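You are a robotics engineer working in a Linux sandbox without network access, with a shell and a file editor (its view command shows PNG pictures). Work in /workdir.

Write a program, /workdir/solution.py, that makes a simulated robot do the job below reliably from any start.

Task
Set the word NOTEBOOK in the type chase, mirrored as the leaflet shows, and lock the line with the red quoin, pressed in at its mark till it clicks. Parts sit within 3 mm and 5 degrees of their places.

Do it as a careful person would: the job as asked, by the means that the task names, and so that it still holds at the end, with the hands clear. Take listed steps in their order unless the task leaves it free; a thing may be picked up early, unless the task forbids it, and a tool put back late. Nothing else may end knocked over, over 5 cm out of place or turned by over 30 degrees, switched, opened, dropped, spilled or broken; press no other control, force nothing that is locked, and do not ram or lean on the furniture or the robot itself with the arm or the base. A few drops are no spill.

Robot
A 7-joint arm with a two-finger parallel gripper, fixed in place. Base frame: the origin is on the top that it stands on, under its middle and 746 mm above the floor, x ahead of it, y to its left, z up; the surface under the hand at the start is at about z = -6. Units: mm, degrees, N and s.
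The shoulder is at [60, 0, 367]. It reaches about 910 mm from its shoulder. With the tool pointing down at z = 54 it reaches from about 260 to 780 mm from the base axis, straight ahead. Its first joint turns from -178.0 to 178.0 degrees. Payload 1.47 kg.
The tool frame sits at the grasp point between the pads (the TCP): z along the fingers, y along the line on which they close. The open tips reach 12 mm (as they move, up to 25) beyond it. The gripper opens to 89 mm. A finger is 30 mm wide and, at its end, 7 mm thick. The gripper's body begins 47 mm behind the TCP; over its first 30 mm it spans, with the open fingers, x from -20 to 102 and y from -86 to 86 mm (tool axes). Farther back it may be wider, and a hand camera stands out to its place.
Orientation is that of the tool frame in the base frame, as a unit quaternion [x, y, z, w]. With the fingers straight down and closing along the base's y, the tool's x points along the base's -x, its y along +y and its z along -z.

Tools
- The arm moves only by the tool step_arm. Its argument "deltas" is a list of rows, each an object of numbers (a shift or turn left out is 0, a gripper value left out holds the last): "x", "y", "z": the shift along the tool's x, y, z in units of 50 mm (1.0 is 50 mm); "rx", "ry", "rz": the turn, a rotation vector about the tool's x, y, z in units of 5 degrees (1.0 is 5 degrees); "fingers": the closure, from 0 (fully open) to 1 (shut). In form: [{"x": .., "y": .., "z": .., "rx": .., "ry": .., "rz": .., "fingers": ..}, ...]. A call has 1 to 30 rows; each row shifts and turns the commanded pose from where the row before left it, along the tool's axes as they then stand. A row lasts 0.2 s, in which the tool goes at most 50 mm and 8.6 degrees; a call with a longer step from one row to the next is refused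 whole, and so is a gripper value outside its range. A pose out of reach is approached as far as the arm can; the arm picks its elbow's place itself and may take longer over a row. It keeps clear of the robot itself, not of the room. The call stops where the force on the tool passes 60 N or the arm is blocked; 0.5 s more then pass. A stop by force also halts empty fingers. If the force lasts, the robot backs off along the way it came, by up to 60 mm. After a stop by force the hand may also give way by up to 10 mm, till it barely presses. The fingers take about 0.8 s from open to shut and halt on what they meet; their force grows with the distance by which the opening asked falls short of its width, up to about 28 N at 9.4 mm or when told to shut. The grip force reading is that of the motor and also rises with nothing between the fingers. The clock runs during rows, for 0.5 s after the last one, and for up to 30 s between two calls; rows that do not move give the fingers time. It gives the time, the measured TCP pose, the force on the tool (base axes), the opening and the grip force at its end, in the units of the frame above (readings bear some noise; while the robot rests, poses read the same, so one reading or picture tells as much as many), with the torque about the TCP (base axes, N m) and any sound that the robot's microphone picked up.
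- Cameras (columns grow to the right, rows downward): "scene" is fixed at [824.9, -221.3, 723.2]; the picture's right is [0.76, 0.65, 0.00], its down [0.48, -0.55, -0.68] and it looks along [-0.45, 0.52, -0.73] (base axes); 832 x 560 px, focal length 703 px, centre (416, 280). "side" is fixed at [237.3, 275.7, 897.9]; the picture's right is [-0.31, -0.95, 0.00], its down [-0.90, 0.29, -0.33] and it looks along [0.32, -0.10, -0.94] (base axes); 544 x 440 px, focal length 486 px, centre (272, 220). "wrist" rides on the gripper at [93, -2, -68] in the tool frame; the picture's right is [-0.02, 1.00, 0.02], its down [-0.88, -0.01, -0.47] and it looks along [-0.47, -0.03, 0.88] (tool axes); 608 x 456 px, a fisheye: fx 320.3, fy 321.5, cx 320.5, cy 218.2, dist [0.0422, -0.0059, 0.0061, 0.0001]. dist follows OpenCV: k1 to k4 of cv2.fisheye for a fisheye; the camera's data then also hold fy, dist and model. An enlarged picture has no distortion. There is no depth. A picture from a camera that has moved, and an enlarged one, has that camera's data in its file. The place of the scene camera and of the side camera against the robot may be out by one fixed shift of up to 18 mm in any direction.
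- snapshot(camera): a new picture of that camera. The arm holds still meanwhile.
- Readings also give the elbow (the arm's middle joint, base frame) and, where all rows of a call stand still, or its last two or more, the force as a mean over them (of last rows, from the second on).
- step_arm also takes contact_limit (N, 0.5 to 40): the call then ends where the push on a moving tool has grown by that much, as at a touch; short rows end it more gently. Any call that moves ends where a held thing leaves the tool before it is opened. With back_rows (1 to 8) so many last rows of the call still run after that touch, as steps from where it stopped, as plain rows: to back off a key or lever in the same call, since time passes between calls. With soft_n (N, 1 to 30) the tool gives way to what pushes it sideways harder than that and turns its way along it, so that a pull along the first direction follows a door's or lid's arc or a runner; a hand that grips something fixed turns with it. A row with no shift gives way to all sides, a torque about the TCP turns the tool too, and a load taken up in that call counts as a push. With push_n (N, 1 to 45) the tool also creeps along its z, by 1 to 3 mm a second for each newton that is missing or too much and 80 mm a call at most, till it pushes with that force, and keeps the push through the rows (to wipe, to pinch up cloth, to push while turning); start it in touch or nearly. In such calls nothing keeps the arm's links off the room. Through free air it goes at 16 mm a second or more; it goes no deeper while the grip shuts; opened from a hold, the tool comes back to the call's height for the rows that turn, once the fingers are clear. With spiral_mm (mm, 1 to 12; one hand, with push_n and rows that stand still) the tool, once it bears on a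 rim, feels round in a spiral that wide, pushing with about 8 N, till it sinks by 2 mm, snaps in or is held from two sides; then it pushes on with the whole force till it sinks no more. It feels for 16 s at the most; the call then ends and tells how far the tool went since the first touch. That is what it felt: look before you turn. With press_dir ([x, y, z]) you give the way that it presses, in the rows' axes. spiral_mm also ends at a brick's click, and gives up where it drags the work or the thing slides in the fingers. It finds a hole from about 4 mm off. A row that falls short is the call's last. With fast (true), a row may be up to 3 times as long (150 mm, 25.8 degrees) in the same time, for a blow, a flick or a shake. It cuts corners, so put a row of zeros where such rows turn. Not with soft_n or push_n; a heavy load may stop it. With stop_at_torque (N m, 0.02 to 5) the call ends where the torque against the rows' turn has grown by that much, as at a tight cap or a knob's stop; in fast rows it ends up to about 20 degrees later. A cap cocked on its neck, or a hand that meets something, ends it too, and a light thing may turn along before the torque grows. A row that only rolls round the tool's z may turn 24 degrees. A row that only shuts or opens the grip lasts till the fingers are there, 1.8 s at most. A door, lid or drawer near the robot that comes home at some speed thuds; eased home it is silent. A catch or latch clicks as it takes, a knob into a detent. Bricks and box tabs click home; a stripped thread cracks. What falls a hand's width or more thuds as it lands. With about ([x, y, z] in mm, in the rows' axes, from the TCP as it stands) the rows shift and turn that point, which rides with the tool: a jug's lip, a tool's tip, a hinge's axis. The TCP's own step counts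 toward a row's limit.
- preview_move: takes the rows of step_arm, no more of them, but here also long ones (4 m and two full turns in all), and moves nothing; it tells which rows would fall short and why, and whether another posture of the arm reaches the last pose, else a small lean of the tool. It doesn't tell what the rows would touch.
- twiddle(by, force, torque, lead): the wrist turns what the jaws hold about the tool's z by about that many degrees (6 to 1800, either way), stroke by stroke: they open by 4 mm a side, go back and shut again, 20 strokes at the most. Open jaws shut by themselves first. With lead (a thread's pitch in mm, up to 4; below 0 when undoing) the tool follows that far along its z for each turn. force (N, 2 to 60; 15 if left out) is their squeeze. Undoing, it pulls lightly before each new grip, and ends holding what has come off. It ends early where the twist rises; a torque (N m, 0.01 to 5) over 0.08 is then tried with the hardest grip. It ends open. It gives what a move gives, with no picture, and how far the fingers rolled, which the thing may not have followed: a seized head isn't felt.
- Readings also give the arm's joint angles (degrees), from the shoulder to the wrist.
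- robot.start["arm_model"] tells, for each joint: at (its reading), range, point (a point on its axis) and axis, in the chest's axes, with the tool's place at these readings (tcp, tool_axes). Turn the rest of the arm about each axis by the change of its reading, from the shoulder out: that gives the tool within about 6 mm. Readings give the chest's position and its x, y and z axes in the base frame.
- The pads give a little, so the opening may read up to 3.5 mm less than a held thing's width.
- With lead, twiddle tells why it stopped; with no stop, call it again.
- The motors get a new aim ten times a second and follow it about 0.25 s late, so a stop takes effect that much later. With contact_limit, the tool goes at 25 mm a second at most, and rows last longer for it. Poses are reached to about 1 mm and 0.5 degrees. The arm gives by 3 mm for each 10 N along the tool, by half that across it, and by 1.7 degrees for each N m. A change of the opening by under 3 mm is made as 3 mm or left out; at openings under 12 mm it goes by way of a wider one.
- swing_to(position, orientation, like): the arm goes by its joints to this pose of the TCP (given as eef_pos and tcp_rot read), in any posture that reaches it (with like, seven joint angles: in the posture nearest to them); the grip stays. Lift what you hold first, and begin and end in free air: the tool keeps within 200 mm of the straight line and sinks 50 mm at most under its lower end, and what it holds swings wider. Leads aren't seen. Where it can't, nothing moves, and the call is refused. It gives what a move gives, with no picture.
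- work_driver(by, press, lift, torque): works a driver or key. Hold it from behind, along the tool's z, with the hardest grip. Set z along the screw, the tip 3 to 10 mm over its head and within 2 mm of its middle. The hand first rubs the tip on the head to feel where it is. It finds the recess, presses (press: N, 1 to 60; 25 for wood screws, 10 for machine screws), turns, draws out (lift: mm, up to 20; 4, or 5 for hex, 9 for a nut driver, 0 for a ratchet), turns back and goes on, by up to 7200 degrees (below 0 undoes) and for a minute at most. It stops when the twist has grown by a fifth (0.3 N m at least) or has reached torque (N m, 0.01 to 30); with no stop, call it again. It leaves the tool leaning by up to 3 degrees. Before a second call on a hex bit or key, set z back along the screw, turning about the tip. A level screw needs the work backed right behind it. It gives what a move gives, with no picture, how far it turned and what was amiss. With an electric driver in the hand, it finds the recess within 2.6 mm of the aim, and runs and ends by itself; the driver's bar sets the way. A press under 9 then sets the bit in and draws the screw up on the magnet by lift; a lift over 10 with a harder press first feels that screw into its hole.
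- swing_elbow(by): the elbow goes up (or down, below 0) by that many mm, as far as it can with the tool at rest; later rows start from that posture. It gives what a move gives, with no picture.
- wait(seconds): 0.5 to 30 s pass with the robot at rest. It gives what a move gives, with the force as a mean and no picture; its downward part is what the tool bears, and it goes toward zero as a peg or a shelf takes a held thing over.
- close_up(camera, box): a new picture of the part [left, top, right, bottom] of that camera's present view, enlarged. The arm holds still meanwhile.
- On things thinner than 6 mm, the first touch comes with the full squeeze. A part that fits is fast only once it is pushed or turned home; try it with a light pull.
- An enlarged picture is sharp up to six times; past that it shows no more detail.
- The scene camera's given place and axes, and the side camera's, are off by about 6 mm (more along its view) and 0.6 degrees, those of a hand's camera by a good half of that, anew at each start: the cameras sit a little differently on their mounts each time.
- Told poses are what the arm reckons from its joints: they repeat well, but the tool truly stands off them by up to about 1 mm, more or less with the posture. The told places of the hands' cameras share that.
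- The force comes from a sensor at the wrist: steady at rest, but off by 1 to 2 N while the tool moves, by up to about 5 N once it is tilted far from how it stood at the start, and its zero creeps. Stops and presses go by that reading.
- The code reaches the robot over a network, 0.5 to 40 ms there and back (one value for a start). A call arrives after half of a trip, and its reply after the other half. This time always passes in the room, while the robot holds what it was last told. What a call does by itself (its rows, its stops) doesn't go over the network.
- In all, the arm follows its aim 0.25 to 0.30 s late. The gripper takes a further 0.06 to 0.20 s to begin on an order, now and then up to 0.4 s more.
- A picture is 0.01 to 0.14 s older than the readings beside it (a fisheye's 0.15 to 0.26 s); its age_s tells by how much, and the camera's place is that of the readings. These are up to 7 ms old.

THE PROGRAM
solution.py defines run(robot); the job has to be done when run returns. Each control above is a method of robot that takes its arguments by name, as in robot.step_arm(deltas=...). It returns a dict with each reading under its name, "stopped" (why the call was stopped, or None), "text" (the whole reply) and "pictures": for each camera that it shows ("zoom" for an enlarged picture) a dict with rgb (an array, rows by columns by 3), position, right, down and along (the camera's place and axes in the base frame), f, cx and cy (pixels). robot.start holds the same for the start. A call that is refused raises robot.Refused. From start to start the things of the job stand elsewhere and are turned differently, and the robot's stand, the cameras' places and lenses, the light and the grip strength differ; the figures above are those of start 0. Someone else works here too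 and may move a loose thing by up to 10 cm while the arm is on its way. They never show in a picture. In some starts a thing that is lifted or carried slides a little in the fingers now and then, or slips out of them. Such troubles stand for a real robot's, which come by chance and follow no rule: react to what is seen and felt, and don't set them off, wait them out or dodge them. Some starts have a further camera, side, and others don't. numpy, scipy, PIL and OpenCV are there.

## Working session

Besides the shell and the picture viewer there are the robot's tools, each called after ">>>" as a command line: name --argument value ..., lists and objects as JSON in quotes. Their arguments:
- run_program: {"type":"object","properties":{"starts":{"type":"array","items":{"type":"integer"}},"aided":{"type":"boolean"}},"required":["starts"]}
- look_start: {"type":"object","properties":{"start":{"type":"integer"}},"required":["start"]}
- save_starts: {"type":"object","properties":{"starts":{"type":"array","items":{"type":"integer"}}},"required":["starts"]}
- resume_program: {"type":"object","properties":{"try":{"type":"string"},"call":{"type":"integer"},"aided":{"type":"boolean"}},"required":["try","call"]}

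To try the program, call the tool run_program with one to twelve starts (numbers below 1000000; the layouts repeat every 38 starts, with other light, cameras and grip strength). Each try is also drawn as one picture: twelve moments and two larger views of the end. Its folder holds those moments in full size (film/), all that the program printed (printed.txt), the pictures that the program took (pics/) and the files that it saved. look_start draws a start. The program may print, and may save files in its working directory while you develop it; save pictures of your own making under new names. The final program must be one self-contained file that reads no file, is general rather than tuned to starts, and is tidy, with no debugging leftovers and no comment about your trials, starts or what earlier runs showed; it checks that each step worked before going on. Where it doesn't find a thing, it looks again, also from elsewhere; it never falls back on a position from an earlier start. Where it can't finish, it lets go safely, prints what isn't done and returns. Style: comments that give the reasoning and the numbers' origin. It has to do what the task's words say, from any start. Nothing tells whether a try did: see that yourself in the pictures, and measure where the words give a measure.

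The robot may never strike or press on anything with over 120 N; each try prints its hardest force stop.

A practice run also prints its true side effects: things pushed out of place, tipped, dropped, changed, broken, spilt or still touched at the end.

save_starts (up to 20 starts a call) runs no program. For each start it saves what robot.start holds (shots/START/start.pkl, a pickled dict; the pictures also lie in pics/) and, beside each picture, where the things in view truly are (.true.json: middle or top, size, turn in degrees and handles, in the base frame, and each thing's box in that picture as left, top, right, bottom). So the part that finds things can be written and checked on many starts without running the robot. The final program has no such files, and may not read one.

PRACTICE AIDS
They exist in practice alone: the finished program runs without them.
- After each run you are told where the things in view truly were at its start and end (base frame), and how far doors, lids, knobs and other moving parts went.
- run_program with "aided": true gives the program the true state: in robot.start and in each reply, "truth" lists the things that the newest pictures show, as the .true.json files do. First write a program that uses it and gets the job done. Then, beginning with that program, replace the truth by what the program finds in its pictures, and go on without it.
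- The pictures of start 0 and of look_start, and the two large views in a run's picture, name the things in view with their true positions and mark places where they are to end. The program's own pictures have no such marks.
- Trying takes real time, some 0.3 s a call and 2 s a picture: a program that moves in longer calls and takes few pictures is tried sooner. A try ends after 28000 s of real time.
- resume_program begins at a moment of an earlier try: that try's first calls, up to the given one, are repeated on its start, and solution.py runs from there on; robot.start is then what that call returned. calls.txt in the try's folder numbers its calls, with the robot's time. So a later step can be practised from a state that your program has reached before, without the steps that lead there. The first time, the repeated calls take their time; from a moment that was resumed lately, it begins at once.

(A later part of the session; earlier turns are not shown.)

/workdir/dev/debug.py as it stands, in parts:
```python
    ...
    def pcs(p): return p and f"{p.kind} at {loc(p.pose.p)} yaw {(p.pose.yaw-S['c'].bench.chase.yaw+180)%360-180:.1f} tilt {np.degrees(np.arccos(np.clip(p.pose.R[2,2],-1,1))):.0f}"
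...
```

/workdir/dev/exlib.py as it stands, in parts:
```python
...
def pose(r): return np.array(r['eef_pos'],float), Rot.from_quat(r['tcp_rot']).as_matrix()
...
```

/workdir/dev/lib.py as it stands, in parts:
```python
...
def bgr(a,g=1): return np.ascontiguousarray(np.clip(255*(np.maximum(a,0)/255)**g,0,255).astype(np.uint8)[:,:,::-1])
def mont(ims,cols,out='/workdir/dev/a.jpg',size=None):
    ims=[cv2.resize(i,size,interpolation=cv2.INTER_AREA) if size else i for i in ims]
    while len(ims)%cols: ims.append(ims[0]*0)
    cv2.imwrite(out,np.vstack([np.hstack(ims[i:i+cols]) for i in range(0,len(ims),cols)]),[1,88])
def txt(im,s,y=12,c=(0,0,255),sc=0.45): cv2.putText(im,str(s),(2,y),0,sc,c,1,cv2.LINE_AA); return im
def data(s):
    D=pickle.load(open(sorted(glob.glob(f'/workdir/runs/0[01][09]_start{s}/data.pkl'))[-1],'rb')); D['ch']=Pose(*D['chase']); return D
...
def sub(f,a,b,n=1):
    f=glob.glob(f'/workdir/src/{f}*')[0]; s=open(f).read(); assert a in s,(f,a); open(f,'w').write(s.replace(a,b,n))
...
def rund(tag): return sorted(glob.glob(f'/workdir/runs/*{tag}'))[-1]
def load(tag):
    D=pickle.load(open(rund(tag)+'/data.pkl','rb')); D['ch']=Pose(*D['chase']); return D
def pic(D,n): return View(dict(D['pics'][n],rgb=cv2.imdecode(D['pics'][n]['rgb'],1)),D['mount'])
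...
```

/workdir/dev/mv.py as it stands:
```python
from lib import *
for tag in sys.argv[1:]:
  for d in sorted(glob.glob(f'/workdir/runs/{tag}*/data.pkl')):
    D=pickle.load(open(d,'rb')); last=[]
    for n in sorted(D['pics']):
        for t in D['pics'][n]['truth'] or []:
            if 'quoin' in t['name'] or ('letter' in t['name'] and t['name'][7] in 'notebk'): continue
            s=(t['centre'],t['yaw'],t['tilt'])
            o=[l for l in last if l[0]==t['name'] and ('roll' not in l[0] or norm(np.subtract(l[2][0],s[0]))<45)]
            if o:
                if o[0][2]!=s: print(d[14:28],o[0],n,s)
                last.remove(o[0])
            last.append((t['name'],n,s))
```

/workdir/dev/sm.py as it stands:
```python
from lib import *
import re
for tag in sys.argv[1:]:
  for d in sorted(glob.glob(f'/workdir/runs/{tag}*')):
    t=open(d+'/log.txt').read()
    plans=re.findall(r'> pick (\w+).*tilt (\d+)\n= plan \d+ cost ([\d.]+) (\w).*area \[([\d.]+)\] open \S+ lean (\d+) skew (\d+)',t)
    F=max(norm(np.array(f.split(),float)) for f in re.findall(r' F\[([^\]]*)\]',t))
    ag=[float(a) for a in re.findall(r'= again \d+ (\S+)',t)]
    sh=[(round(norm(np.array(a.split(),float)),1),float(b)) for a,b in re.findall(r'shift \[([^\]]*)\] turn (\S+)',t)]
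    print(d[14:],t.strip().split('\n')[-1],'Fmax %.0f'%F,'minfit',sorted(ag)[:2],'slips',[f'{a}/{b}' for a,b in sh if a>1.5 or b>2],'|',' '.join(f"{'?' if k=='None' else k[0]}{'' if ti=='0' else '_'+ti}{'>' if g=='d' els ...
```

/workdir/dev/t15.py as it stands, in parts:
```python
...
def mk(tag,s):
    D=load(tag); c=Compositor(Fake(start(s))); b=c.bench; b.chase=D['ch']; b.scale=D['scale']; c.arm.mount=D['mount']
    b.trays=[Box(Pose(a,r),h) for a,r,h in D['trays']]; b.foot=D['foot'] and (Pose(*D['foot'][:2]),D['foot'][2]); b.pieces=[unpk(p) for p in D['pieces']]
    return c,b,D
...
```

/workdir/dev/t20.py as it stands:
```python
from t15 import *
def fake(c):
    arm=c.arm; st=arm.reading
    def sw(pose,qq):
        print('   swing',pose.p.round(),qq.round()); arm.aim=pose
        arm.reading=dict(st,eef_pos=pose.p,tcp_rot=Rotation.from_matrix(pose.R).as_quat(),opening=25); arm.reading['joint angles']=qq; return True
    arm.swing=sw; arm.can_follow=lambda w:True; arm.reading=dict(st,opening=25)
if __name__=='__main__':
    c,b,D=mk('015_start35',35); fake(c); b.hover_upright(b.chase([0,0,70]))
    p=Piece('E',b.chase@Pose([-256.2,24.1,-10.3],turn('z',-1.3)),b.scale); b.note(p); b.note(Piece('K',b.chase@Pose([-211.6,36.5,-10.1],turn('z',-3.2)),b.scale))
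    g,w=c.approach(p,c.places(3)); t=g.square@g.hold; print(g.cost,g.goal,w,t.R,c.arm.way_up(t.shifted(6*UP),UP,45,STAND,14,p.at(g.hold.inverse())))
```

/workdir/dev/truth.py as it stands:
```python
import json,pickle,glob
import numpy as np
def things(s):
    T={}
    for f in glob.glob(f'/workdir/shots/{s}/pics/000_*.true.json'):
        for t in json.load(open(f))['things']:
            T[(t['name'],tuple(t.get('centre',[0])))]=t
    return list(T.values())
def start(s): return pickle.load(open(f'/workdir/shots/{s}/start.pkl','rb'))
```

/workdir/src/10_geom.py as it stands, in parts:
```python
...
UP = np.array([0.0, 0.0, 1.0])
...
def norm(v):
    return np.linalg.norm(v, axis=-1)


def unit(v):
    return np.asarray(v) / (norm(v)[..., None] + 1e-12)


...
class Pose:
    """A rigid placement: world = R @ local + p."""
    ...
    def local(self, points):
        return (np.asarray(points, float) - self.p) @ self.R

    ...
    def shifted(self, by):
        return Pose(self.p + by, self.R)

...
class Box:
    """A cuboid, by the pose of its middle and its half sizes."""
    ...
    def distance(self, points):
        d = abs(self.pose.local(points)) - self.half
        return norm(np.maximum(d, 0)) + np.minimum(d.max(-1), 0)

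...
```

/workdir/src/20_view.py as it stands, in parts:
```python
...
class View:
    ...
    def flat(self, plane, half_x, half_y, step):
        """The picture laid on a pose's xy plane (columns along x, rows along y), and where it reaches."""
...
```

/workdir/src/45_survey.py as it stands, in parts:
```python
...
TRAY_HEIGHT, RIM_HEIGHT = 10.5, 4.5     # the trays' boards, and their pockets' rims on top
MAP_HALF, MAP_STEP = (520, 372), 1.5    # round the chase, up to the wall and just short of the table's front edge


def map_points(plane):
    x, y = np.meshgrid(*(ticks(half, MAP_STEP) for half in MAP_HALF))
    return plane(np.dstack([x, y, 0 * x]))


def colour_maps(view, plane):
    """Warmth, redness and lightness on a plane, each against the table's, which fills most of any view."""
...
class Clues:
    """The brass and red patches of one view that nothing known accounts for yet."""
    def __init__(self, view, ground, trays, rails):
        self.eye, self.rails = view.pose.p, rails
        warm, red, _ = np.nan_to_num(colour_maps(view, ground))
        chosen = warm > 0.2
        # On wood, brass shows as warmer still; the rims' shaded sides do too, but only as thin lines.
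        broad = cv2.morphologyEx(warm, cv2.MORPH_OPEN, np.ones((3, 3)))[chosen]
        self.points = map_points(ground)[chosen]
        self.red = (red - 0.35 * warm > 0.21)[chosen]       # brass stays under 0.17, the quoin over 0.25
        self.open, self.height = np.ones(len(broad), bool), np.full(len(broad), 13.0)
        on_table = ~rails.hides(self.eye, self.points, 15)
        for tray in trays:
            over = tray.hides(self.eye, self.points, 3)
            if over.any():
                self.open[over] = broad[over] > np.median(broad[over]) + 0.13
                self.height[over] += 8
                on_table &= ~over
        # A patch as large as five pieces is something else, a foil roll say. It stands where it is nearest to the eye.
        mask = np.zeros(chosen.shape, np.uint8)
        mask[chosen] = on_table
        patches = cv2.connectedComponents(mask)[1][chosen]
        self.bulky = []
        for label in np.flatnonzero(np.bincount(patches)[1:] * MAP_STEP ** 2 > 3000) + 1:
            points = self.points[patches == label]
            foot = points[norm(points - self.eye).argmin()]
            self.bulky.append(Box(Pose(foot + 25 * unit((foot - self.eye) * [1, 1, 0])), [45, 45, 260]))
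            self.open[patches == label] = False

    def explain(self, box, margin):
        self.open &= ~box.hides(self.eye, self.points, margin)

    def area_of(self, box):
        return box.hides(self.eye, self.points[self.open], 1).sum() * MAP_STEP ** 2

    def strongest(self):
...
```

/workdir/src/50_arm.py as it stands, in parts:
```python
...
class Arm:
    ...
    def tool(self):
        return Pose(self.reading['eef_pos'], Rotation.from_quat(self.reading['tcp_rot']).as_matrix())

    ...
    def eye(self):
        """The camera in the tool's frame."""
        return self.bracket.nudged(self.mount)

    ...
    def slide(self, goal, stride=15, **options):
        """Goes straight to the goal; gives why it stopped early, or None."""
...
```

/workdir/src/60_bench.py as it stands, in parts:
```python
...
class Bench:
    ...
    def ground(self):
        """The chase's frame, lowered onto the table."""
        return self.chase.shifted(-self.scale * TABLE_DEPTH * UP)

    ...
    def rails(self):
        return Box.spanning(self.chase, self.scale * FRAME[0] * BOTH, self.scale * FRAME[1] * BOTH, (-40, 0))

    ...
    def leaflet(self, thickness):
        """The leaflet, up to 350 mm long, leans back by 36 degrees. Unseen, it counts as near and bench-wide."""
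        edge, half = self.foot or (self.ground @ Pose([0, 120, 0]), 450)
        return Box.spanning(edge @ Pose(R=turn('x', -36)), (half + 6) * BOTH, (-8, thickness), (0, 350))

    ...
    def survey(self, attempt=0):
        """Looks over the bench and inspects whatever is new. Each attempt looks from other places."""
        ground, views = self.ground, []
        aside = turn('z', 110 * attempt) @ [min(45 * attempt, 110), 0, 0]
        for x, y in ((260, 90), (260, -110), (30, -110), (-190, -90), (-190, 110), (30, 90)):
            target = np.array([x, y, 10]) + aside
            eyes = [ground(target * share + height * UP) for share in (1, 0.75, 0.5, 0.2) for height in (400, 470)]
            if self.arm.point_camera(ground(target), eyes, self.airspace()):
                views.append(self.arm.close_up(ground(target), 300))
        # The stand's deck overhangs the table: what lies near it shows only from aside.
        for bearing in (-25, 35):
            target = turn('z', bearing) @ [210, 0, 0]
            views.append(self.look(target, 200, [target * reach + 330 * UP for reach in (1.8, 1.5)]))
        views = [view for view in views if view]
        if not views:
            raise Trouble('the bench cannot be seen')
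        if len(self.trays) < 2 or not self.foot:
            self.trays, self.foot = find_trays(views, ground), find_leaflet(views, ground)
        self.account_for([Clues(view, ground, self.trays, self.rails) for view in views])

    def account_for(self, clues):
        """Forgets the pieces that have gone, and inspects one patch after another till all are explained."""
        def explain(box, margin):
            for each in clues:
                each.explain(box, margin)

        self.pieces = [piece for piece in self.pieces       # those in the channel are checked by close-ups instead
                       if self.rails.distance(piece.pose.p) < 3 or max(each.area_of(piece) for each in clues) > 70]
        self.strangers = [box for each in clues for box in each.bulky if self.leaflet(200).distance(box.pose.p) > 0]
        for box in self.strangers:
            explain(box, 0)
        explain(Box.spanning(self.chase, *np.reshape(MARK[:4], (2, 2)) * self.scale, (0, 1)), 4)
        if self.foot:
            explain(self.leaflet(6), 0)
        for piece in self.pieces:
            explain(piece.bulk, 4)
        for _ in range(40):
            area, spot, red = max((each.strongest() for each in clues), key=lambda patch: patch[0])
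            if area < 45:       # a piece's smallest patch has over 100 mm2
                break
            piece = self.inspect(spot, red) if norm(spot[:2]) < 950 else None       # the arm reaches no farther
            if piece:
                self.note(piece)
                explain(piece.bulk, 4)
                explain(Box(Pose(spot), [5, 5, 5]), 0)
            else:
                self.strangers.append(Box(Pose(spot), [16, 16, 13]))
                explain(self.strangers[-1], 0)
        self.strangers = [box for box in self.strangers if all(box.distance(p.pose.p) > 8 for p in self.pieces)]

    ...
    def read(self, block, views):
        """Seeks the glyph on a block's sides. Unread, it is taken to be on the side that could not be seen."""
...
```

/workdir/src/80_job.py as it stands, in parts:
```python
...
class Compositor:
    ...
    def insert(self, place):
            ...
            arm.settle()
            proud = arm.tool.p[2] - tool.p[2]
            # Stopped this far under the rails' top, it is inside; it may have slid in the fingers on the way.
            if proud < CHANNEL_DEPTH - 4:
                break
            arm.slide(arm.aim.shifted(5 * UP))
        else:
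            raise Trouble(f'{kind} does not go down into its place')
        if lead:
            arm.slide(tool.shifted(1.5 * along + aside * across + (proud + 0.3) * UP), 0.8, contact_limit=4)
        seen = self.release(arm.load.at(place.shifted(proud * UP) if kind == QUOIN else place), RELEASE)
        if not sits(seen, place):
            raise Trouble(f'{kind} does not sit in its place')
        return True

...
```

```bash
cd /workdir && python dev/mv.py 021; python dev/sm.py 021 | cut -c1-230; for t in 2004 2014 2027 2002; do echo == $t; grep -n -m1 -B11 "TROUBLE in [a-z_]* Trouble" runs/021_start$t/log.txt | grep -v wait | cut -c1-190; done
```

```text
021_start2001/ ('leaflet', 216, ([371.0, 580.0, 134.0], 0.0, 0)) 225 ([370.0, 582.0, 134.0], 0.0, 0)
021_start2027/ ('stamping foil roll', 113, ([835.0, 345.0, 51.0], 39.0, 0)) 121 ([844.0, 348.0, 51.0], 38.0, 0)
021_start2001 real 1120 cpu 149 Fmax 20 minfit [0.73, 0.76] slips ['1.7/3.6'] | N> O> O_90. O> T> E> E_90. E> B. ?_90. ?_90. B> O_90. O> ?_90.40 O> K> q_90>30 q> [('20}', 'snap')] REF 5
021_start2002 real 786 cpu 91 Fmax 41 minfit [0.16, 0.8] slips ['0.2/3.1', '0.5/2.1'] | N_90. N> O> ?_90. ?_90. T_90. T> E> B> O_90. O> O> K_90.35 K> q_90>60 [('38}', 'snap')] REF 0
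021_start2004 real 731 cpu 85 Fmax 40 minfit [0.78, 0.78] slips ['2.0/2.0'] | N_51.26 N> O_90.40 O> T> E> B. B> O> O> K> q_90. q_90. q> [('38}', 'snap')] REF 1
021_start2007 real 620 cpu 61 Fmax 12 minfit [0.83, 0.85] slips [] | N> O> T> E> B> O> O_90. O_90.30 O> K> q_90>30 q> [('10}', 'snap')] REF 2
021_start2008 real 669 cpu 69 Fmax 20 minfit [0.87, 0.87] slips [] | N> O> T> E> B> O> O.40 O> K_90. K> q_90>30 q> [('20}', 'snap')] REF 2
021_start2010 real 672 cpu 67 Fmax 21 minfit [0.83, 0.84] slips [] | N> O_27. O> T> E> B> O_90. O> O. O> K> q_90. q> [('20}', 'snap')] REF 0
021_start2014 real 629 cpu 63 Fmax 23 minfit [0.85, 0.88] slips [] | N> O. O> T> E> E> B> O> O> K> q_90>30 q> [('20}', 'snap')] REF 0
021_start2015 real 709 cpu 72 Fmax 31 minfit [0.81, 0.85] slips [] | N> O_37. O> T. T> E> E> B> O> O> K_90. K_90.35 K> q_90>65 q> [('30}', 'snap')] REF 1
021_start2016 real 640 cpu 83 Fmax 34 minfit [0.84, 0.86] slips ['1.6/0.7', '0.3/2.1'] | N> O_55.35 O> T> E> B> O> O> K> q_90>45 q_1> [('30}', 'snap')] REF 7
021_start2027 real 696 cpu 69 Fmax 12 minfit [0.83, 0.87] slips [] | N> O> T> E> E> B> O> O> K_90.30 K_90. K> q_90.35 q> [('6}', 'snap')] REF 3
021_start2032 real 835 cpu 83 Fmax 11 minfit [0.8, 0.85] slips ['3.1/3.2'] | N> O> T> E> B. ?_180.40 B_90. B> O> O_90. O_1> O. O> K> q_90. q_90>30 q> [('10}', 'snap')] REF 1
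021_start2034 real 862 cpu 87 Fmax 41 minfit [0.85, 0.87] slips ['2.2/2.3', '0.2/3.5', '1.6/1.6'] | N> O> T> E. E> B> O_90. O> O> O_90. O_90. O> ?_90.35 K_90. K> q_90>55 q> [('38}', 'snap')] REF 9
== 2004
501-> pick quoin at [-147.6  158.4  -25.7] yaw -4.0 tilt 90
502-= plan 55 cost 5.03 table piece in tool [ 1.   0.  24.6] area [219.1] open 32.4 lean 10 skew 0 cpu 1.7
503-  #385 swing t501 [-152.   156.7   48.2] F[-0.2  0.3  0.4] o27.2 g0.0    [ 66.  25.  -0. 134. -27.  16.  74.]
504-  #387 step_ t503 [-152.2  157.    48.2] F[-0.2  0.2  0.4] o31.9 g0.0    
506-  #389 pic
507-= again 389 1.0 quoin at [-147.9  158.4  -25.7] yaw 20.0 tilt 90 d [-0.3  0.   0.1] TRUE quoin err [-0.8  1.3  1.1] tilt 90
508-  #390 step_ t505 [-153.3  157.1   36.2] F[0.2 0.3 0.6] o31.9 g0.0    
509-  #391 step_ t507 [-152.5  156.8   -1.7] F[-0.2  0.3  0.5] o31.9 g0.0 {'contact_limit': 6}   
510-  #392 step_ t508 [-152.6  156.7   -1.8] F[-0.2  0.3  0.4] o0.0 g21.8    
511-  #393 step_ t509 [-152.6  156.7   -1.8] F[-0.1  0.3  0.5] o31.9 g0.0    
512:! TROUBLE in pick Trouble('the fingers did not shut squarely on quoin')
== 2014
300-= load [10.  -0.  26.8] shift [ 0.   0.  -0.1] turn 0.0
301-  #232 step_ t297 [ 6.4  0.9 55. ] F[-0.5 -0.4 -0.3] o22.0 g27.8    
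302-  #233 step_ t298 [ 6.4  0.6 41.9] F[-0.5 -0.2 -0.3] o22.0 g27.9 {'contact_limit': 8}   
303-  #234 step_ t301 [ 6.8  0.4 26.6] F[-0.3 -0.4  2.3] o22.0 g28.1 {'contact_limit': 6}   
305-  #236 step_ t304 [ 6.9  0.2 26.7] F[-0.4 -0.2  0.9] o22.0 g28.3 {'contact_limit': 4} stopped in row 4: the force on the tool changed by as much as was asked; the commanded pose now lies
306-  #237 step_ t305 [ 6.6  0.2 25.4] F[-0.5 -0.5  0.2] o26.9 g0.1    
307-  #238 step_ t306 [ 7.1  0.4 75.7] F[-0.4 -0.4  0. ] o26.9 g0.1    
309-  #240 pic
310-= again 240 0.98 E at [16.8  0.  -0. ] yaw 0.0 tilt 0 d [-2.6  0.   0.2] TRUE e err [-0.2  0.3  0.2] tilt 0
311:! TROUBLE in insert Trouble('E does not sit in its place')
== 2027
142-  #111 swing t161 [212.5 235.1 106. ] F[ 0.8  0.5 -0.2] o20.0 g0.1    [  24.   61.    2.   54.   -0.   79. -100.]
144-  #113 pic
145-= fit 5 2 0.98 O at [182.6 234.4 -22.1] yaw 114.6 tilt 0 TRUE o err [0.3 0.1 1.4] tilt 0
146-< inspect O at [182.6 234.4 -22.1] yaw 114.5 tilt 0
147-> inspect [393.9 346.9 -20.9] False
148-  #114 swing t165 [169.5 211.  201.3] F[ 0.5  0.4 -0.2] o20.0 g0.0    [  25.   40.   -0.   73.    2.   80. -100.]
149-  #115 swing t166 [172.9 205.7 201.4] F[ 0.5  0.7 -0.1] o20.0 g0.0    [ 21.  31.   0.  91.  13.  62. -65.]
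150-  #116 swing t168 [176.1 200.8 201.8] F[0.6 1.1 0. ] o20.0 g0.1    [ 18.  23.   0. 106.  28.  45. -32.]
151-  #117 swing t169 [178.5 196.7 202.4] F[ 0.9  1.  -0.6] o20.0 g0.0    [ 18.  19.   1. 117.  50.  30.  -3.]
152-  #118 swing t171 [367.5 296.2  89.8] F[-2.9 -0.  10.5] o20.7 g2.5    [19. 76. -2. 41. 37. 45. 14.]
153:! TROUBLE in inspect Trouble('a swing ended early: None')
== 2002
286-  #214 step_ t279 [44.2  0.3 77.5] F[-0.1  0.3  0.4] o27.2 g0.0    
288-  #216 pic
289-= again 216 0.99 O at [51.9  0.6 -0.2] yaw -0.3 tilt 0 d [0.2 0.6 0. ] TRUE o err [-0.9  1.5 -0.4] tilt 0
290-> pick None at [321.2  -2.2 -25.6] yaw -26.2 tilt 90
291-= plan 11 cost 5.18 table piece in tool [-3.   0.  23.9] area [165.2] open 32.7 lean 15 skew 0 cpu 1.2
292-  #217 swing t284 [317.4  -1.   47.6] F[0.  0.5 0.6] o27.2 g0.1    [17. 73. -1. 47. -6. 46. 24.]
293-  #219 step_ t285 [317.5  -1.2  48.8] F[0.2 0.4 0.7] o33.2 g0.1    
295-  #221 pic
296-= again 221 0.16 None at [314.3  -3.7 -25.6] yaw -66.8 tilt 90 d [-6.9 -1.5 -0. ] TRUE t err [-51.3  77.4   0.3] tilt 90
297:! TROUBLE in pick Trouble('a block is not where it was')
```

```bash
cd /workdir/dev && cat t22.py; grep -n "survey" ../runs/021_start2027/log.txt | cut -c1-600; sed -n '/> survey 0/,/> inspect/p' ../runs/021_start2027/log.txt | grep pic | tr '\n' ' '; python - <<'E'
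from lib import *
import collections
R=collections.defaultdict(list)
for d in sorted(glob.glob('/workdir/runs/0[12]*/data.pkl')):
    tag=d.split('/')[-2]
    if int(tag[:3])<14: continue
    D=load(tag); lay=int(tag.split('start')[1])%38; seen={}
    for n,p in list(D['pics'].items())[:16]:
        for t in p.get('truth') or []:
            if 'centre' in t and not any(w in t['name'] for w in ('letter','quoin','leaflet')): seen[(t['name'],tuple(np.round(np.array(t['centre'])/30)))]=t
    R[lay]=[(t['name'][-9:],D['ch'].local(t['centre'])[:2].round().astype(int).tolist(),[int(x) for x in t['size']]) for t in seen.values() if 'chase' not in t['name'] and 'tray' not in t['name'] and 'case' not in t['name']]
for k in sorted(R): print(k,R[k])
E
```

```text
from t20 import *
c,b,D=mk(sys.argv[1],10)
ns=[n for n in sorted(D['pics']) if int(sys.argv[2])<=n<=int(sys.argv[3])]
ims=[]
for n in ns:
    v=pic(D,n); w,r,l=np.nan_to_num(colour_maps(v,b.ground))
    rgb,seen=v.flat(b.ground,*MAP_HALF,MAP_STEP); im=bgr(rgb*seen[...,None],0.7); im[w>0.2]=(255,0,255)
    ims.append(im[::-1])
    print(n,[b.chase.local(t['centre']) for t in D['pics'][n]['truth'] if 'quoin' in t['name']])
mont(ims,4,size=(347,250))
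30:> survey 0
154:! TROUBLE in survey Trouble('a swing ended early: None')
157:> survey 1
236:< survey (['K', 'quoin', 'N', 'O', 'B', 'A', 'O', 'E', 'D', 'L', 'T', 'O', 'P'], [(array([412.1, 331.1, -33.9]), array([ 45.,  45., 260.])), (array([214.5,  29.2, -31.1]), array([81. , 69.8,  7.8])), (array([-213.7,   30.8,  -31.1]), array([80.2, 69.8,  7.8])), (array([-76.5, 271.5, -31.1]), array([31.5, 40.5,  7.8]))], (array([-90.9, 193.7, -33.9]), np.float64(210.75)))
  #28 pic   #31 pic   #34 pic   #37 pic   #40 pic   #43 pic   #46 pic   #49 pic 0 [('foil roll', [418, 340], [56, 56, 120]), ('foil roll', [494, 262], [56, 56, 120])]
1 [('foil roll', [454, 273], [55, 55, 120])]
2 [('foil roll', [387, 303], [59, 59, 113])]
3 [('foil roll', [407, 243], [59, 59, 115])]
4 [('foil roll', [408, 238], [55, 55, 113])]
5 [('foil roll', [429, 308], [52, 52, 115])]
6 [('foil roll', [482, 242], [60, 60, 117])]
7 [('foil roll', [383, 253], [57, 57, 112])]
8 [('foil roll', [431, 279], [56, 56, 118])]
9 [('foil roll', [451, 319], [54, 54, 105]), ('foil roll', [522, 260], [54, 54, 105])]
10 [('foil roll', [425, 301], [59, 59, 111])]
11 [('foil roll', [454, 266], [55, 55, 107])]
12 [('foil roll', [447, 269], [54, 54, 121])]
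13 [('foil roll', [402, 329], [53, 53, 114])]
14 [('foil roll', [378, 295], [54, 54, 120])]
15 [('foil roll', [391, 321], [53, 53, 117])]
16 [('foil roll', [402, 276], [58, 58, 113])]
17 [('foil roll', [418, 330], [53, 53, 108])]
18 [('foil roll', [416, 337], [52, 52, 106])]
19 [('foil roll', [467, 235], [58, 58, 110])]
20 [('foil roll', [395, 320], [52, 52, 117]), ('foil roll', [491, 359], [52, 52, 117])]
21 []
22 [('foil roll', [403, 277], [60, 60, 116])]
23 [('foil roll', [442, 238], [59, 59, 116])]
24 [('foil roll', [487, 249], [61, 61, 103])]
25 [('foil roll', [438, 240], [58, 58, 106])]
26 [('foil roll', [383, 302], [60, 60, 108])]
27 [('foil roll', [449, 319], [56, 56, 118])]
28 [('foil roll', [402, 254], [59, 59, 108])]
29 [('foil roll', [429, 303], [52, 52, 118])]
30 [('foil roll', [386, 247], [55, 55, 116])]
31 [('foil roll', [432, 279], [57, 57, 114])]
32 [('foil roll', [410, 248], [56, 56, 118])]
33 [('foil roll', [448, 232], [56, 56, 119])]
34 [('foil roll', [386, 232], [56, 56, 104])]
35 [('foil roll', [415, 229], [54, 54, 111])]
36 [('foil roll', [372, 317], [56, 56, 116])]
37 [('foil roll', [373, 313], [54, 54, 113])]
```

```bash
cd /workdir/dev && python t22.py 021_start2027 28 49 >/dev/null; python - <<'E'
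from lib import *
# extent of the pieces in the chase frame over all layouts; known strangers vs. rolls
P=[]
for d in sorted(glob.glob('/workdir/runs/0[12]*/data.pkl')):
    tag=d.split('/')[-2]
    if int(tag[:3])<19: continue
    D=load(tag); rolls=set(); pcs=[]
    for n,p in list(D['pics'].items())[:16]:
        for t in p.get('truth') or []:
            if 'centre' in t and ('letter' in t['name'] or 'quoin' in t['name']): pcs.append(D['ch'].local(t['centre'])[:2])
            if 'roll' in t['name']: rolls.add(tuple(D['ch'].local(t['centre'])[:2].round().astype(int).tolist()))
    P+=pcs
    l=[l for l in open(d[:-8]+'log.txt') if l.startswith('< survey')][0]
    st=[np.array(m.split(','),float)[:2].round().astype(int).tolist() for m in re.findall(r'array\(\[([^\]]*)\]\), array\(\[ 45.,  45., 260',l)]
    near=min([norm(np.array(pcs)-r).min() for r in rolls],default=0)
    if not st or near<150: print(tag[-9:],rolls,st,round(near))
P=np.array(P); print(P.min(0),P.max(0))
E
```

```text
_start122 {(431, 279)} [] 166
_start124 {(425, 301)} [] 277
_start126 {(447, 269)} [] 280
start2019 {(429, 308)} [] 248
start2023 {(522, 260), (451, 319)} [] 348
start2000 {(487, 249)} [] 247
start2003 {(449, 319)} [] 334
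start2009 {(448, 232)} [] 178
start2020 {(482, 242)} [] 163
start2033 {(467, 235)} [] 248
start2007 {(432, 279)} [] 220
start2014 {(418, 340), (494, 262)} [] 288
start2015 {(454, 273)} [] 170
[-283.1  -199.09] [353.99 234.27]
```

View /workdir/dev/a.jpg

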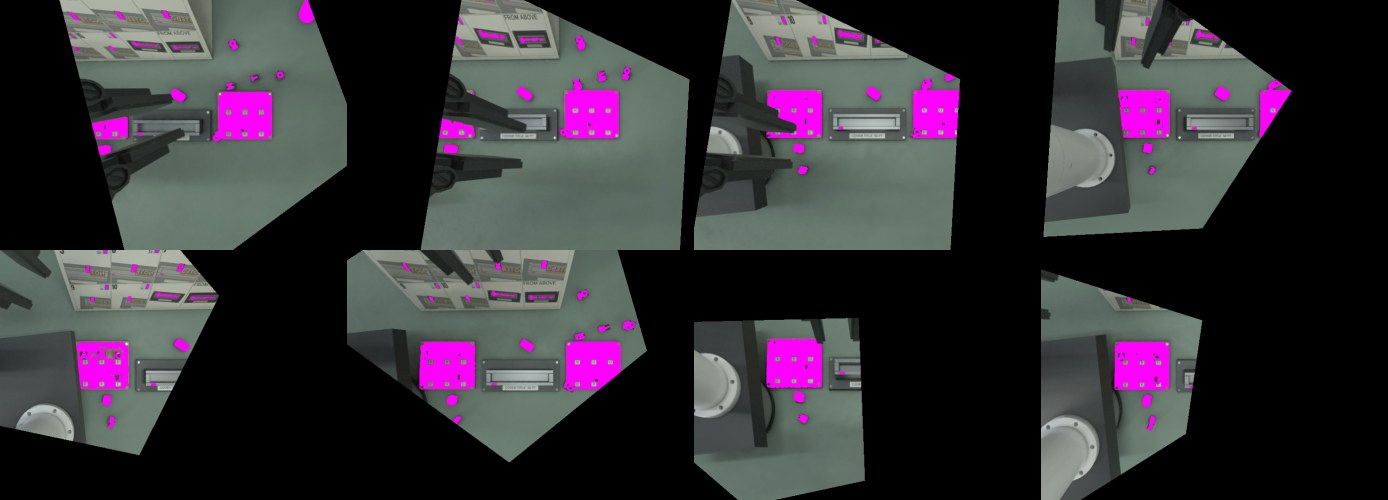

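```bash
cd /workdir/dev && python - <<'E'
from lib import *
ims=[]
for d in sorted(glob.glob('/workdir/runs/0[12]*/data.pkl'))[-36:]:
    tag=d.split('/')[-2]; D=load(tag); g=D['ch'].shifted(-33*UP)@Pose([430,270,0]); best=(-1,)
    for n in list(D['pics'])[:14]:
        v=pic(D,n); im,seen=v.flat(g,200,180,2.5)
        if seen.mean()>best[0]: best=(seen.mean(),im*seen[...,None])
    ims.append(txt(bgr(best[1],0.75)[::-1].copy(),tag[-4:]))
mont(ims,9)
E
```

```text
(no output)
```

View /workdir/dev/a.jpg

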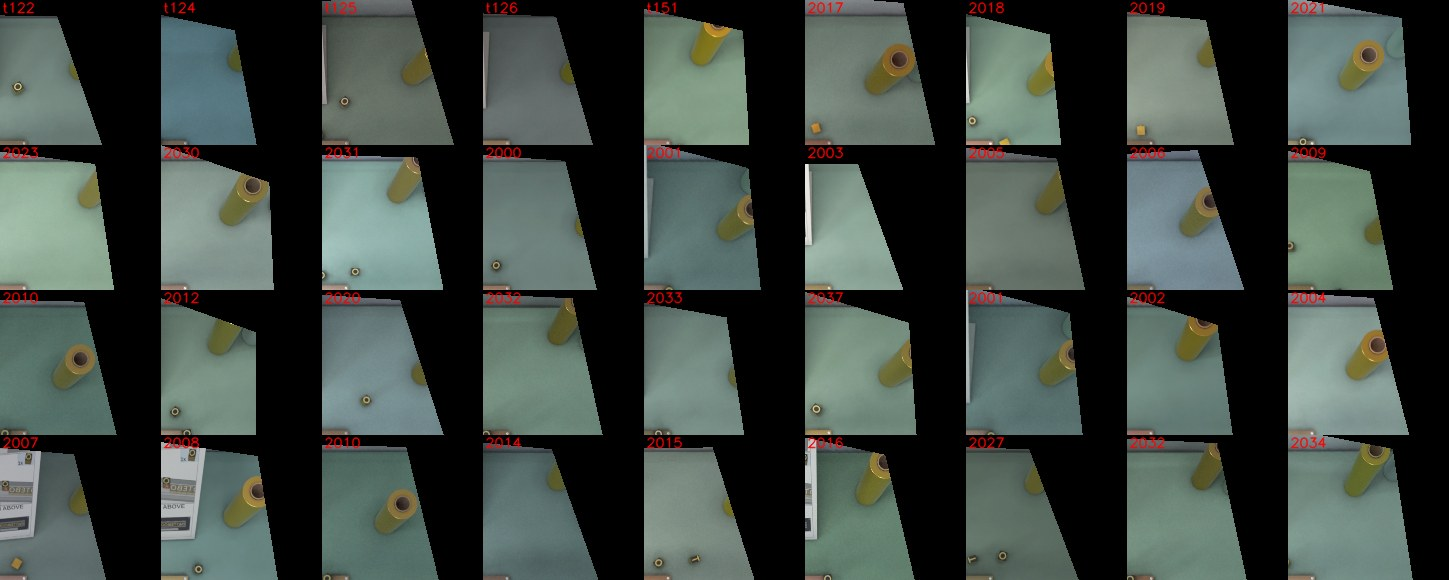

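```bash
cd /workdir/dev && cat > p32.py <<'E'
from lib import sub
sub('45',"MAP_HALF, MAP_STEP = (520, 372), 1.5 ","MAP_HALF, MAP_STEP = (561, 372), 1.5 ")
sub('45','''        warm, red, _ = np.nan_to_num(colour_maps(view, ground))
''','''        maps = colour_maps(view, ground)
        warm, red, _ = np.nan_to_num(maps)
''')
sub('45','''        # A patch as large as five pieces is something else, a foil roll say. It stands where it is nearest to the eye.
        mask = np.zeros(chosen.shape, np.uint8)
        mask[chosen] = on_table
        patches = cv2.connectedComponents(mask)[1][chosen]
        self.bulky = []
        for label in np.flatnonzero(np.bincount(patches)[1:] * MAP_STEP ** 2 > 3000) + 1:
            points = self.points[patches == label]
            foot = points[norm(points - self.eye).argmin()]
            self.bulky.append(Box(Pose(foot + 25 * unit((foot - self.eye) * [1, 1, 0])), [45, 45, 260]))
            self.open[patches == label] = False
''','''        mask = np.zeros(chosen.shape, np.uint8)
        mask[chosen] = on_table
        patches = cv2.connectedComponents(mask)[1][chosen]
        inside = cv2.erode(np.isfinite(maps[0]).astype(np.uint8), np.ones((5, 5)), borderValue=0)[chosen]
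        # A patch as large as five pieces is something tall, a foil roll say, and one that runs out
        # of the picture may be. Such a thing stands where it is nearest to the eye.
        self.bulky, self.cut_off = [], []
        for label in np.flatnonzero(np.bincount(patches)[1:] * MAP_STEP ** 2 > LEAST_PATCH) + 1:
            these = patches == label
            large = these.sum() * MAP_STEP ** 2 > 3000
            if large or not inside[these].all():
                foot = min(self.points[these], key=lambda point: norm(point - self.eye))
                box = Box(Pose(foot + 25 * unit((foot - self.eye) * [1, 1, 0])), [45, 45, 260])
                (self.bulky if large else self.cut_off).append(box)
                self.open[these] = False
''')
sub('45','''    def area_of(self, box):''','''    def any_in(self, box):
        return (box.distance(self.points[self.open]) < 0).sum() * MAP_STEP ** 2 > LEAST_PATCH

    def area_of(self, box):''')
sub('45','''

def map_points(plane):''','''LEAST_PATCH = 45.0                      # mm2; a piece's smallest patch has over 100


def map_points(plane):''')
sub('60',"            if area < 45:       # a piece's smallest patch has over 100 mm2\n","            if area < LEAST_PATCH:\n")
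sub('60','''        self.strangers = [box for each in clues for box in each.bulky if self.leaflet(200).distance(box.pose.p) > 0]
''','''        tall = [box for each in clues for box in each.bulky]
        tall += [box for each in clues for box in each.cut_off if not any(other.any_in(box) for other in clues)]
        self.strangers = [box for box in tall if self.leaflet(200).distance(box.pose.p) > 0]
''')
sub('60',"for x, y in ((260, 90), (260, -110),","for x, y in ((400, 220), (260, 70), (260, -110),")
sub('80','''        if lead:
            arm.slide(tool.shifted(1.5 * along + aside * across + (proud + 0.3) * UP), 0.8, contact_limit=4)
''','''        for rise, limit in ((0.3, 4), (1.0, 8)):        # rubbing on the floor may end the first push early
            if lead and (tool.p - arm.tool.p) @ along > 1.2:
                arm.slide(tool.shifted(1.5 * along + aside * across + (proud + rise) * UP), 0.8, contact_limit=limit)
''')
E
python p32.py; sed -n 1,8p ../src/45_survey.py; cat t15.py t20.py | head -50; sed -n '/#216 pic/,/#225 pic/p' ../runs/021_start2001/log.txt | grep -v wait | cut -c1-170; grep -m1 '< survey' ../runs/021_start2001/log.txt | rev | cut -c1-60 | rev
```

```text
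# ------------------------------------------------------------------ views from above

TRAY_HEIGHT, RIM_HEIGHT = 10.5, 4.5     # the trays' boards, and their pockets' rims on top
MAP_HALF, MAP_STEP = (561, 372), 1.5    # round the chase, up to the wall and just short of the table's front edge
LEAST_PATCH = 45.0                      # mm2; a piece's smallest patch has over 100


def map_points(plane):
from lib import *
def mk(tag,s):
    D=load(tag); c=Compositor(Fake(start(s))); b=c.bench; b.chase=D['ch']; b.scale=D['scale']; c.arm.mount=D['mount']
    b.trays=[Box(Pose(a,r),h) for a,r,h in D['trays']]; b.foot=D['foot'] and (Pose(*D['foot'][:2]),D['foot'][2]); b.pieces=[unpk(p) for p in D['pieces']]
    return c,b,D
def show(c,p,goals):
    b=c.bench; t0=time.process_time(); G=plan_grasps(b,p,goals,0)
    if not G: print(p.kind,'none'); return
    g=G[0]; h=g.hold.inverse(); lean=lambda R:round(np.degrees(np.arccos(min(1,-R[2,2]))))
    print(p.kind,p.pose.R[2].round(1),len(G),'cost',round(g.cost,2),bool(g.goal),'area',Holds(p,g.hold.p[None],g.hold.R[None]).area,'open',round(g.opening,1),'lean',lean(g.square.R@g.hold.R),round(time.process_time()-t0,1),end=' | ')
    if g.goal: print(); return
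    c.arm.reading=dict(c.arm.reading,opening=20)
    t0=time.process_time(); R=plan_rests(b,p.at(h)); q=p.at(R[0]@h); print(len(R),b.ground.local(q.pose.p).round(),'lean',lean(R[0].R),'tilt',round(q.pose.angle_to(q.levelled().pose)),q.levelled().pose.R[2].round(),round(time.process_time()-t0,1))
if __name__=='__main__':
    c,b,D=mk('012_start6',6); b.pieces=[]
    for k in ('E','T','B','O',QUOIN):
        for R in (turn('x',90),turn('y',90),turn('x',180)):
            p=Piece(k,Pose(),b.scale); p=p.at(b.ground@Pose([0,-170,abs(R[2])@p.half],turn('z',40)@R)); show(c,p,c.places(PARTS.index(k)))
from t15 import *
def fake(c):
    arm=c.arm; st=arm.reading
    def sw(pose,qq):
        print('   swing',pose.p.round(),qq.round()); arm.aim=pose
        arm.reading=dict(st,eef_pos=pose.p,tcp_rot=Rotation.from_matrix(pose.R).as_quat(),opening=25); arm.reading['joint angles']=qq; return True
    arm.swing=sw; arm.can_follow=lambda w:True; arm.reading=dict(st,opening=25)
if __name__=='__main__':
    c,b,D=mk('015_start35',35); fake(c); b.hover_upright(b.chase([0,0,70]))
    p=Piece('E',b.chase@Pose([-256.2,24.1,-10.3],turn('z',-1.3)),b.scale); b.note(p); b.note(Piece('K',b.chase@Pose([-211.6,36.5,-10.1],turn('z',-3.2)),b.scale))
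    g,w=c.approach(p,c.places(3)); t=g.square@g.hold; print(g.cost,g.goal,w,t.R,c.arm.way_up(t.shifted(6*UP),UP,45,STAND,14,p.at(g.hold.inverse())))
  #216 pic
= again 216 0.98 O at [  7.6  83.  -24. ] yaw -106.1 tilt 90 d [ 0.1 -0.4 -0.2] TRUE o err [ 0.1  0.3 -0.1] tilt 90
  #217 step_ t295 [ 6.4 91.3 35.9] F[-0.4  0.2  0.3] o31.9 g0.0    
  #218 step_ t297 [ 5.8 91.4 -2.1] F[-0.3  0.2  0. ] o31.9 g0.0 {'contact_limit': 6}   
  #219 step_ t298 [ 5.9 91.4 -2. ] F[-0.4  0.1  0.5] o21.7 g28.0    
  #220 step_ t300 [ 6.  91.  60.3] F[-0.5  0.1 -0.8] o21.7 g28.3    
> put_down
  #221 swing t301 [ 5.8 90.6 79.1] F[-0.2  0.1 -1. ] o21.7 g27.8    [ 55.  30.   1. 114. -17.  47. -39.]
  #222 swing t303 [58.7 23.4 77.4] F[ 0.8 -2.8 -0.4] o0.0 g22.7  the held thing left the tool; the commanded pose is now the measured one  [ 41.  33.   3. 108.  -5.  55. 
! TROUBLE in put_down Trouble('O slipped out of the fingers')
> let_go
> proofread
  #223 swing t305 [  15.6 -110.2  127.5] F[-0.3 -0.4  0.3] o0.0 g22.7    [  20.   12.    2.  131.   18.   56. -120.]
  #225 picbash: rev: command not found
bash: rev: command not found
```

```bash
cd /workdir/dev && cat > t36.py <<'E'
from t15 import *
for d in sorted(glob.glob(f'/workdir/runs/{sys.argv[1]}*/data.pkl')):
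    tag=d.split('/')[-2]; c,b,D=mk(tag,10); log=open(d[:-8]+'log.txt').read(); out=[]
    for k,m in enumerate(re.finditer(r'> survey \d+\n(.*?)\n[<>!]',log,re.S)):
        ns=[int(x) for x in re.findall(r'#(\d+) pic',m[1])]; vs=[pic(D,n) for n in ns]
        T={(t['name'],tuple(t['centre'])) for n in ns for t in D['pics'][n]['truth'] or [] if 'centre' in t}
        clues=[Clues(v,b.ground,b.trays,b.rails) for v in vs]
        tall=[x for e in clues for x in e.bulky]+[x for e in clues for x in e.cut_off if not any(o.any_in(x) for o in clues)]
        tall=[x for x in tall if b.leaflet(200).distance(x.pose.p)>0]
        for x in tall:
            for e in clues: e.explain(x,0)
        rolls=[p for n,p in T if 'roll' in n]
        false=[b.chase.local(x.pose.p)[:2].round().tolist() for x in tall if all(x.distance(np.array(p))>0 for p in rolls)]
        miss=[b.chase.local(p)[:2].round().tolist() for p in rolls if all(x.distance(np.array(p))>-15 for x in tall)]
        lost=[(n[7:9],b.chase.local(p)[:2].round().tolist()) for n,p in T if ('letter' in n or 'quoin' in n) and b.rails.distance(np.array(p))>10 and max(e.area_of(Box(Pose(p),[11,11,11])) for e in clues)<70]
        if false or miss or lost: out.append((k,'false',false,'miss',miss,'lost',lost))
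    if out: print(tag[-9:],*out)
E
(python t36.py 019 > o1.txt & (python t36.py 020; python t36.py 021) > o2.txt; wait); cat o1.txt o2.txt | cut -c1-400
```

```text
_start126 (2, 'false', [[446.0, 271.0], [-251.0, 357.0]], 'miss', [], 'lost', []) (3, 'false', [], 'miss', [[538.0, 281.0]], 'lost', [])
_start151 (2, 'false', [[375.0, 310.0]], 'miss', [], 'lost', []) (4, 'false', [[-251.0, 276.0]], 'miss', [[506.0, 355.0]], 'lost', []) (5, 'false', [[376.0, 309.0]], 'miss', [], 'lost', [])
start2017 (1, 'false', [[-274.0, 371.0], [223.0, 379.0]], 'miss', [], 'lost', []) (3, 'false', [], 'miss', [[511.0, 273.0]], 'lost', []) (4, 'false', [[-304.0, 364.0]], 'miss', [[511.0, 273.0]], 'lost', [])
start2018 (0, 'false', [[249.0, 334.0]], 'miss', [], 'lost', [])
start2019 (1, 'false', [[236.0, 371.0]], 'miss', [], 'lost', [])
start2023 (0, 'false', [[453.0, 316.0]], 'miss', [], 'lost', []) (1, 'false', [[-289.0, 311.0], [204.0, 375.0]], 'miss', [], 'lost', [])
start2001 (2, 'false', [[436.0, 240.0]], 'miss', [], 'lost', []) (3, 'false', [[-242.0, 362.0]], 'miss', [], 'lost', []) (4, 'false', [], 'miss', [[498.0, 356.0]], 'lost', []) (5, 'false', [[439.0, 236.0], [436.0, 237.0], [273.0, 388.0], [303.0, 317.0]], 'miss', [], 'lost', [])
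start2003 (0, 'false', [], 'miss', [[449.0, 319.0]], 'lost', [('t ', [273.0, 35.0])]) (1, 'false', [[-242.0, 365.0]], 'miss', [[449.0, 319.0]], 'lost', [])
start2006 (0, 'false', [[151.0, 383.0]], 'miss', [], 'lost', [])
start2010 (0, 'false', [[-301.0, 320.0], [206.0, 384.0]], 'miss', [], 'lost', []) (1, 'false', [[218.0, 361.0]], 'miss', [], 'lost', [])
start2001 (2, 'false', [[434.0, 241.0]], 'miss', [], 'lost', []) (3, 'false', [[-244.0, 365.0]], 'miss', [], 'lost', []) (4, 'false', [], 'miss', [[497.0, 357.0]], 'lost', []) (5, 'false', [[436.0, 240.0], [439.0, 236.0], [303.0, 320.0]], 'miss', [], 'lost', [])
start2002 (0, 'false', [[194.0, 376.0]], 'miss', [], 'lost', [])
start2004 (0, 'false', [[246.0, 378.0]], 'miss', [], 'lost', [])
start2008 (0, 'false', [[-213.0, 382.0]], 'miss', [], 'lost', [])
start2010 (0, 'false', [[209.0, 384.0]], 'miss', [], 'lost', [])
start2014 (0, 'false', [], 'miss', [[494.0, 262.0]], 'lost', []) (1, 'false', [], 'miss', [[494.0, 262.0]], 'lost', [])
start2015 (0, 'false', [[-392.0, 280.0]], 'miss', [], 'lost', [])
start2027 (1, 'false', [[-337.0, 366.0], [152.0, 380.0]], 'miss', [], 'lost', [])
start2032 (0, 'false', [[-379.0, 341.0]], 'miss', [], 'lost', []) (1, 'false', [[-353.0, 268.0]], 'miss', [], 'lost', [])
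```

```bash
cd /workdir/dev && cat > t37.py <<'E'
from t15 import *
R=[]
for d in sorted(sum((glob.glob(f'/workdir/runs/{a}*/data.pkl') for a in sys.argv[1:]),[])):
    tag=d.split('/')[-2]; c,b,D=mk(tag,10); log=open(d[:-8]+'log.txt').read()
    m=re.search(r'> survey \d+\n(.*?)\n[<>!]',log,re.S)
    ns=[int(x) for x in re.findall(r'#(\d+) pic',m[1])]; vs=[pic(D,n) for n in ns]
    T={(t['name'],tuple(t['centre'])) for n in ns for t in D['pics'][n]['truth'] or [] if 'centre' in t}
    clues=[Clues(v,b.ground,b.trays,b.rails) for v in vs]
    found=re.search(r'< survey \((\[.*?\])',log)[1]
    if found.count(',')!=12: print(tag,found)
    for n,p in T:
        if 'letter' in n: R.append((sorted(round(e.area_of(Box(Pose(p),[11,11,11]))) for e in clues)[::-1][:3],tag[-8:],n[7],b.chase.local(p)[:2].round().tolist()))
for r in sorted(R)[:8]: print(r)
E
(python t37.py 019 020_start200 > o1.txt & python t37.py 020_start20[123] 021 > o2.txt; wait); cat o1.txt o2.txt
```

```text
019_start2030 ['quoin', 'E', 'O', 'N', 'B', 'O', 'A', 'O', 'L', 'K', 'T', 'P']
019_start2031 ['quoin', 'B', 'O', 'O', 'O', 'N', 'K', 'E', 'A', 'L', 'P', 'T']
([63, 0, 0], 'tart2003', 't', [273.0, 35.0])
([86, 0, 0], 'start122', 't', [264.0, -2.0])
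([153, 151, 40], 'start124', 'o', [166.0, -2.0])
([202, 0, 0], 'tart2018', 'p', [212.0, -3.0])
([214, 176, 0], 'start125', 'p', [213.0, -3.0])
([214, 202, 0], 'tart2009', 'p', [215.0, -2.0])
([216, 214, 40], 'tart2019', 'p', [217.0, -4.0])
([223, 0, 0], 'tart2003', 'p', [216.0, -1.0])
020_start2010 ['O', 'quoin', 'O', 'N', 'B', 'E', 'L', 'O', 'A', 'P', 'K', 'T']
([74, 0, 0], 'tart2033', 't', [290.0, 32.0])
([151, 90, 61], 'tart2004', 'a', [-263.0, 60.0])
([171, 155, 0], 'tart2002', 'p', [213.0, -4.0])
([173, 101, 0], 'tart2008', 'a', [-263.0, 63.0])
([180, 124, 99], 'tart2002', 'o', [151.0, 23.0])
([189, 166, 0], 'tart2012', 'o', [141.0, 29.0])
([202, 166, 137], 'tart2010', 't', [-217.0, 35.0])
([205, 148, 144], 'tart2010', 't', [-217.0, 35.0])
```

```bash
cd /workdir/dev && cat > t38.py <<'E'
from t15 import *
ims=[]
for tag in ('020_start2003','019_start122','020_start2033'):
    c,b,D=mk(tag,10); log=open(rund(tag)+'/log.txt').read()
    m=re.search(r'> survey \d+\n(.*?)\n[<>!]',log,re.S)
    ns=[int(x) for x in re.findall(r'#(\d+) pic',m[1])]
    for n in [ns[k] for k in (0,1,2,5)]:
        v=pic(D,n); e=Clues(v,b.ground,b.trays,b.rails); pl=b.ground@Pose([230,30,0]); im,seen=v.flat(pl,120,100,0.75); im=bgr(im*seen[...,None],0.8)
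        for x in (pl.local(e.points[e.open])[:,:2]+[120,100])/0.75:
            if 0<=x[0]<320 and 0<=x[1]<266: im[int(x[1]),int(x[0])]=(255,0,255)
        ims.append(im[::-1])
mont(ims,4)
E
python t38.py
```

```text
(no output)
```

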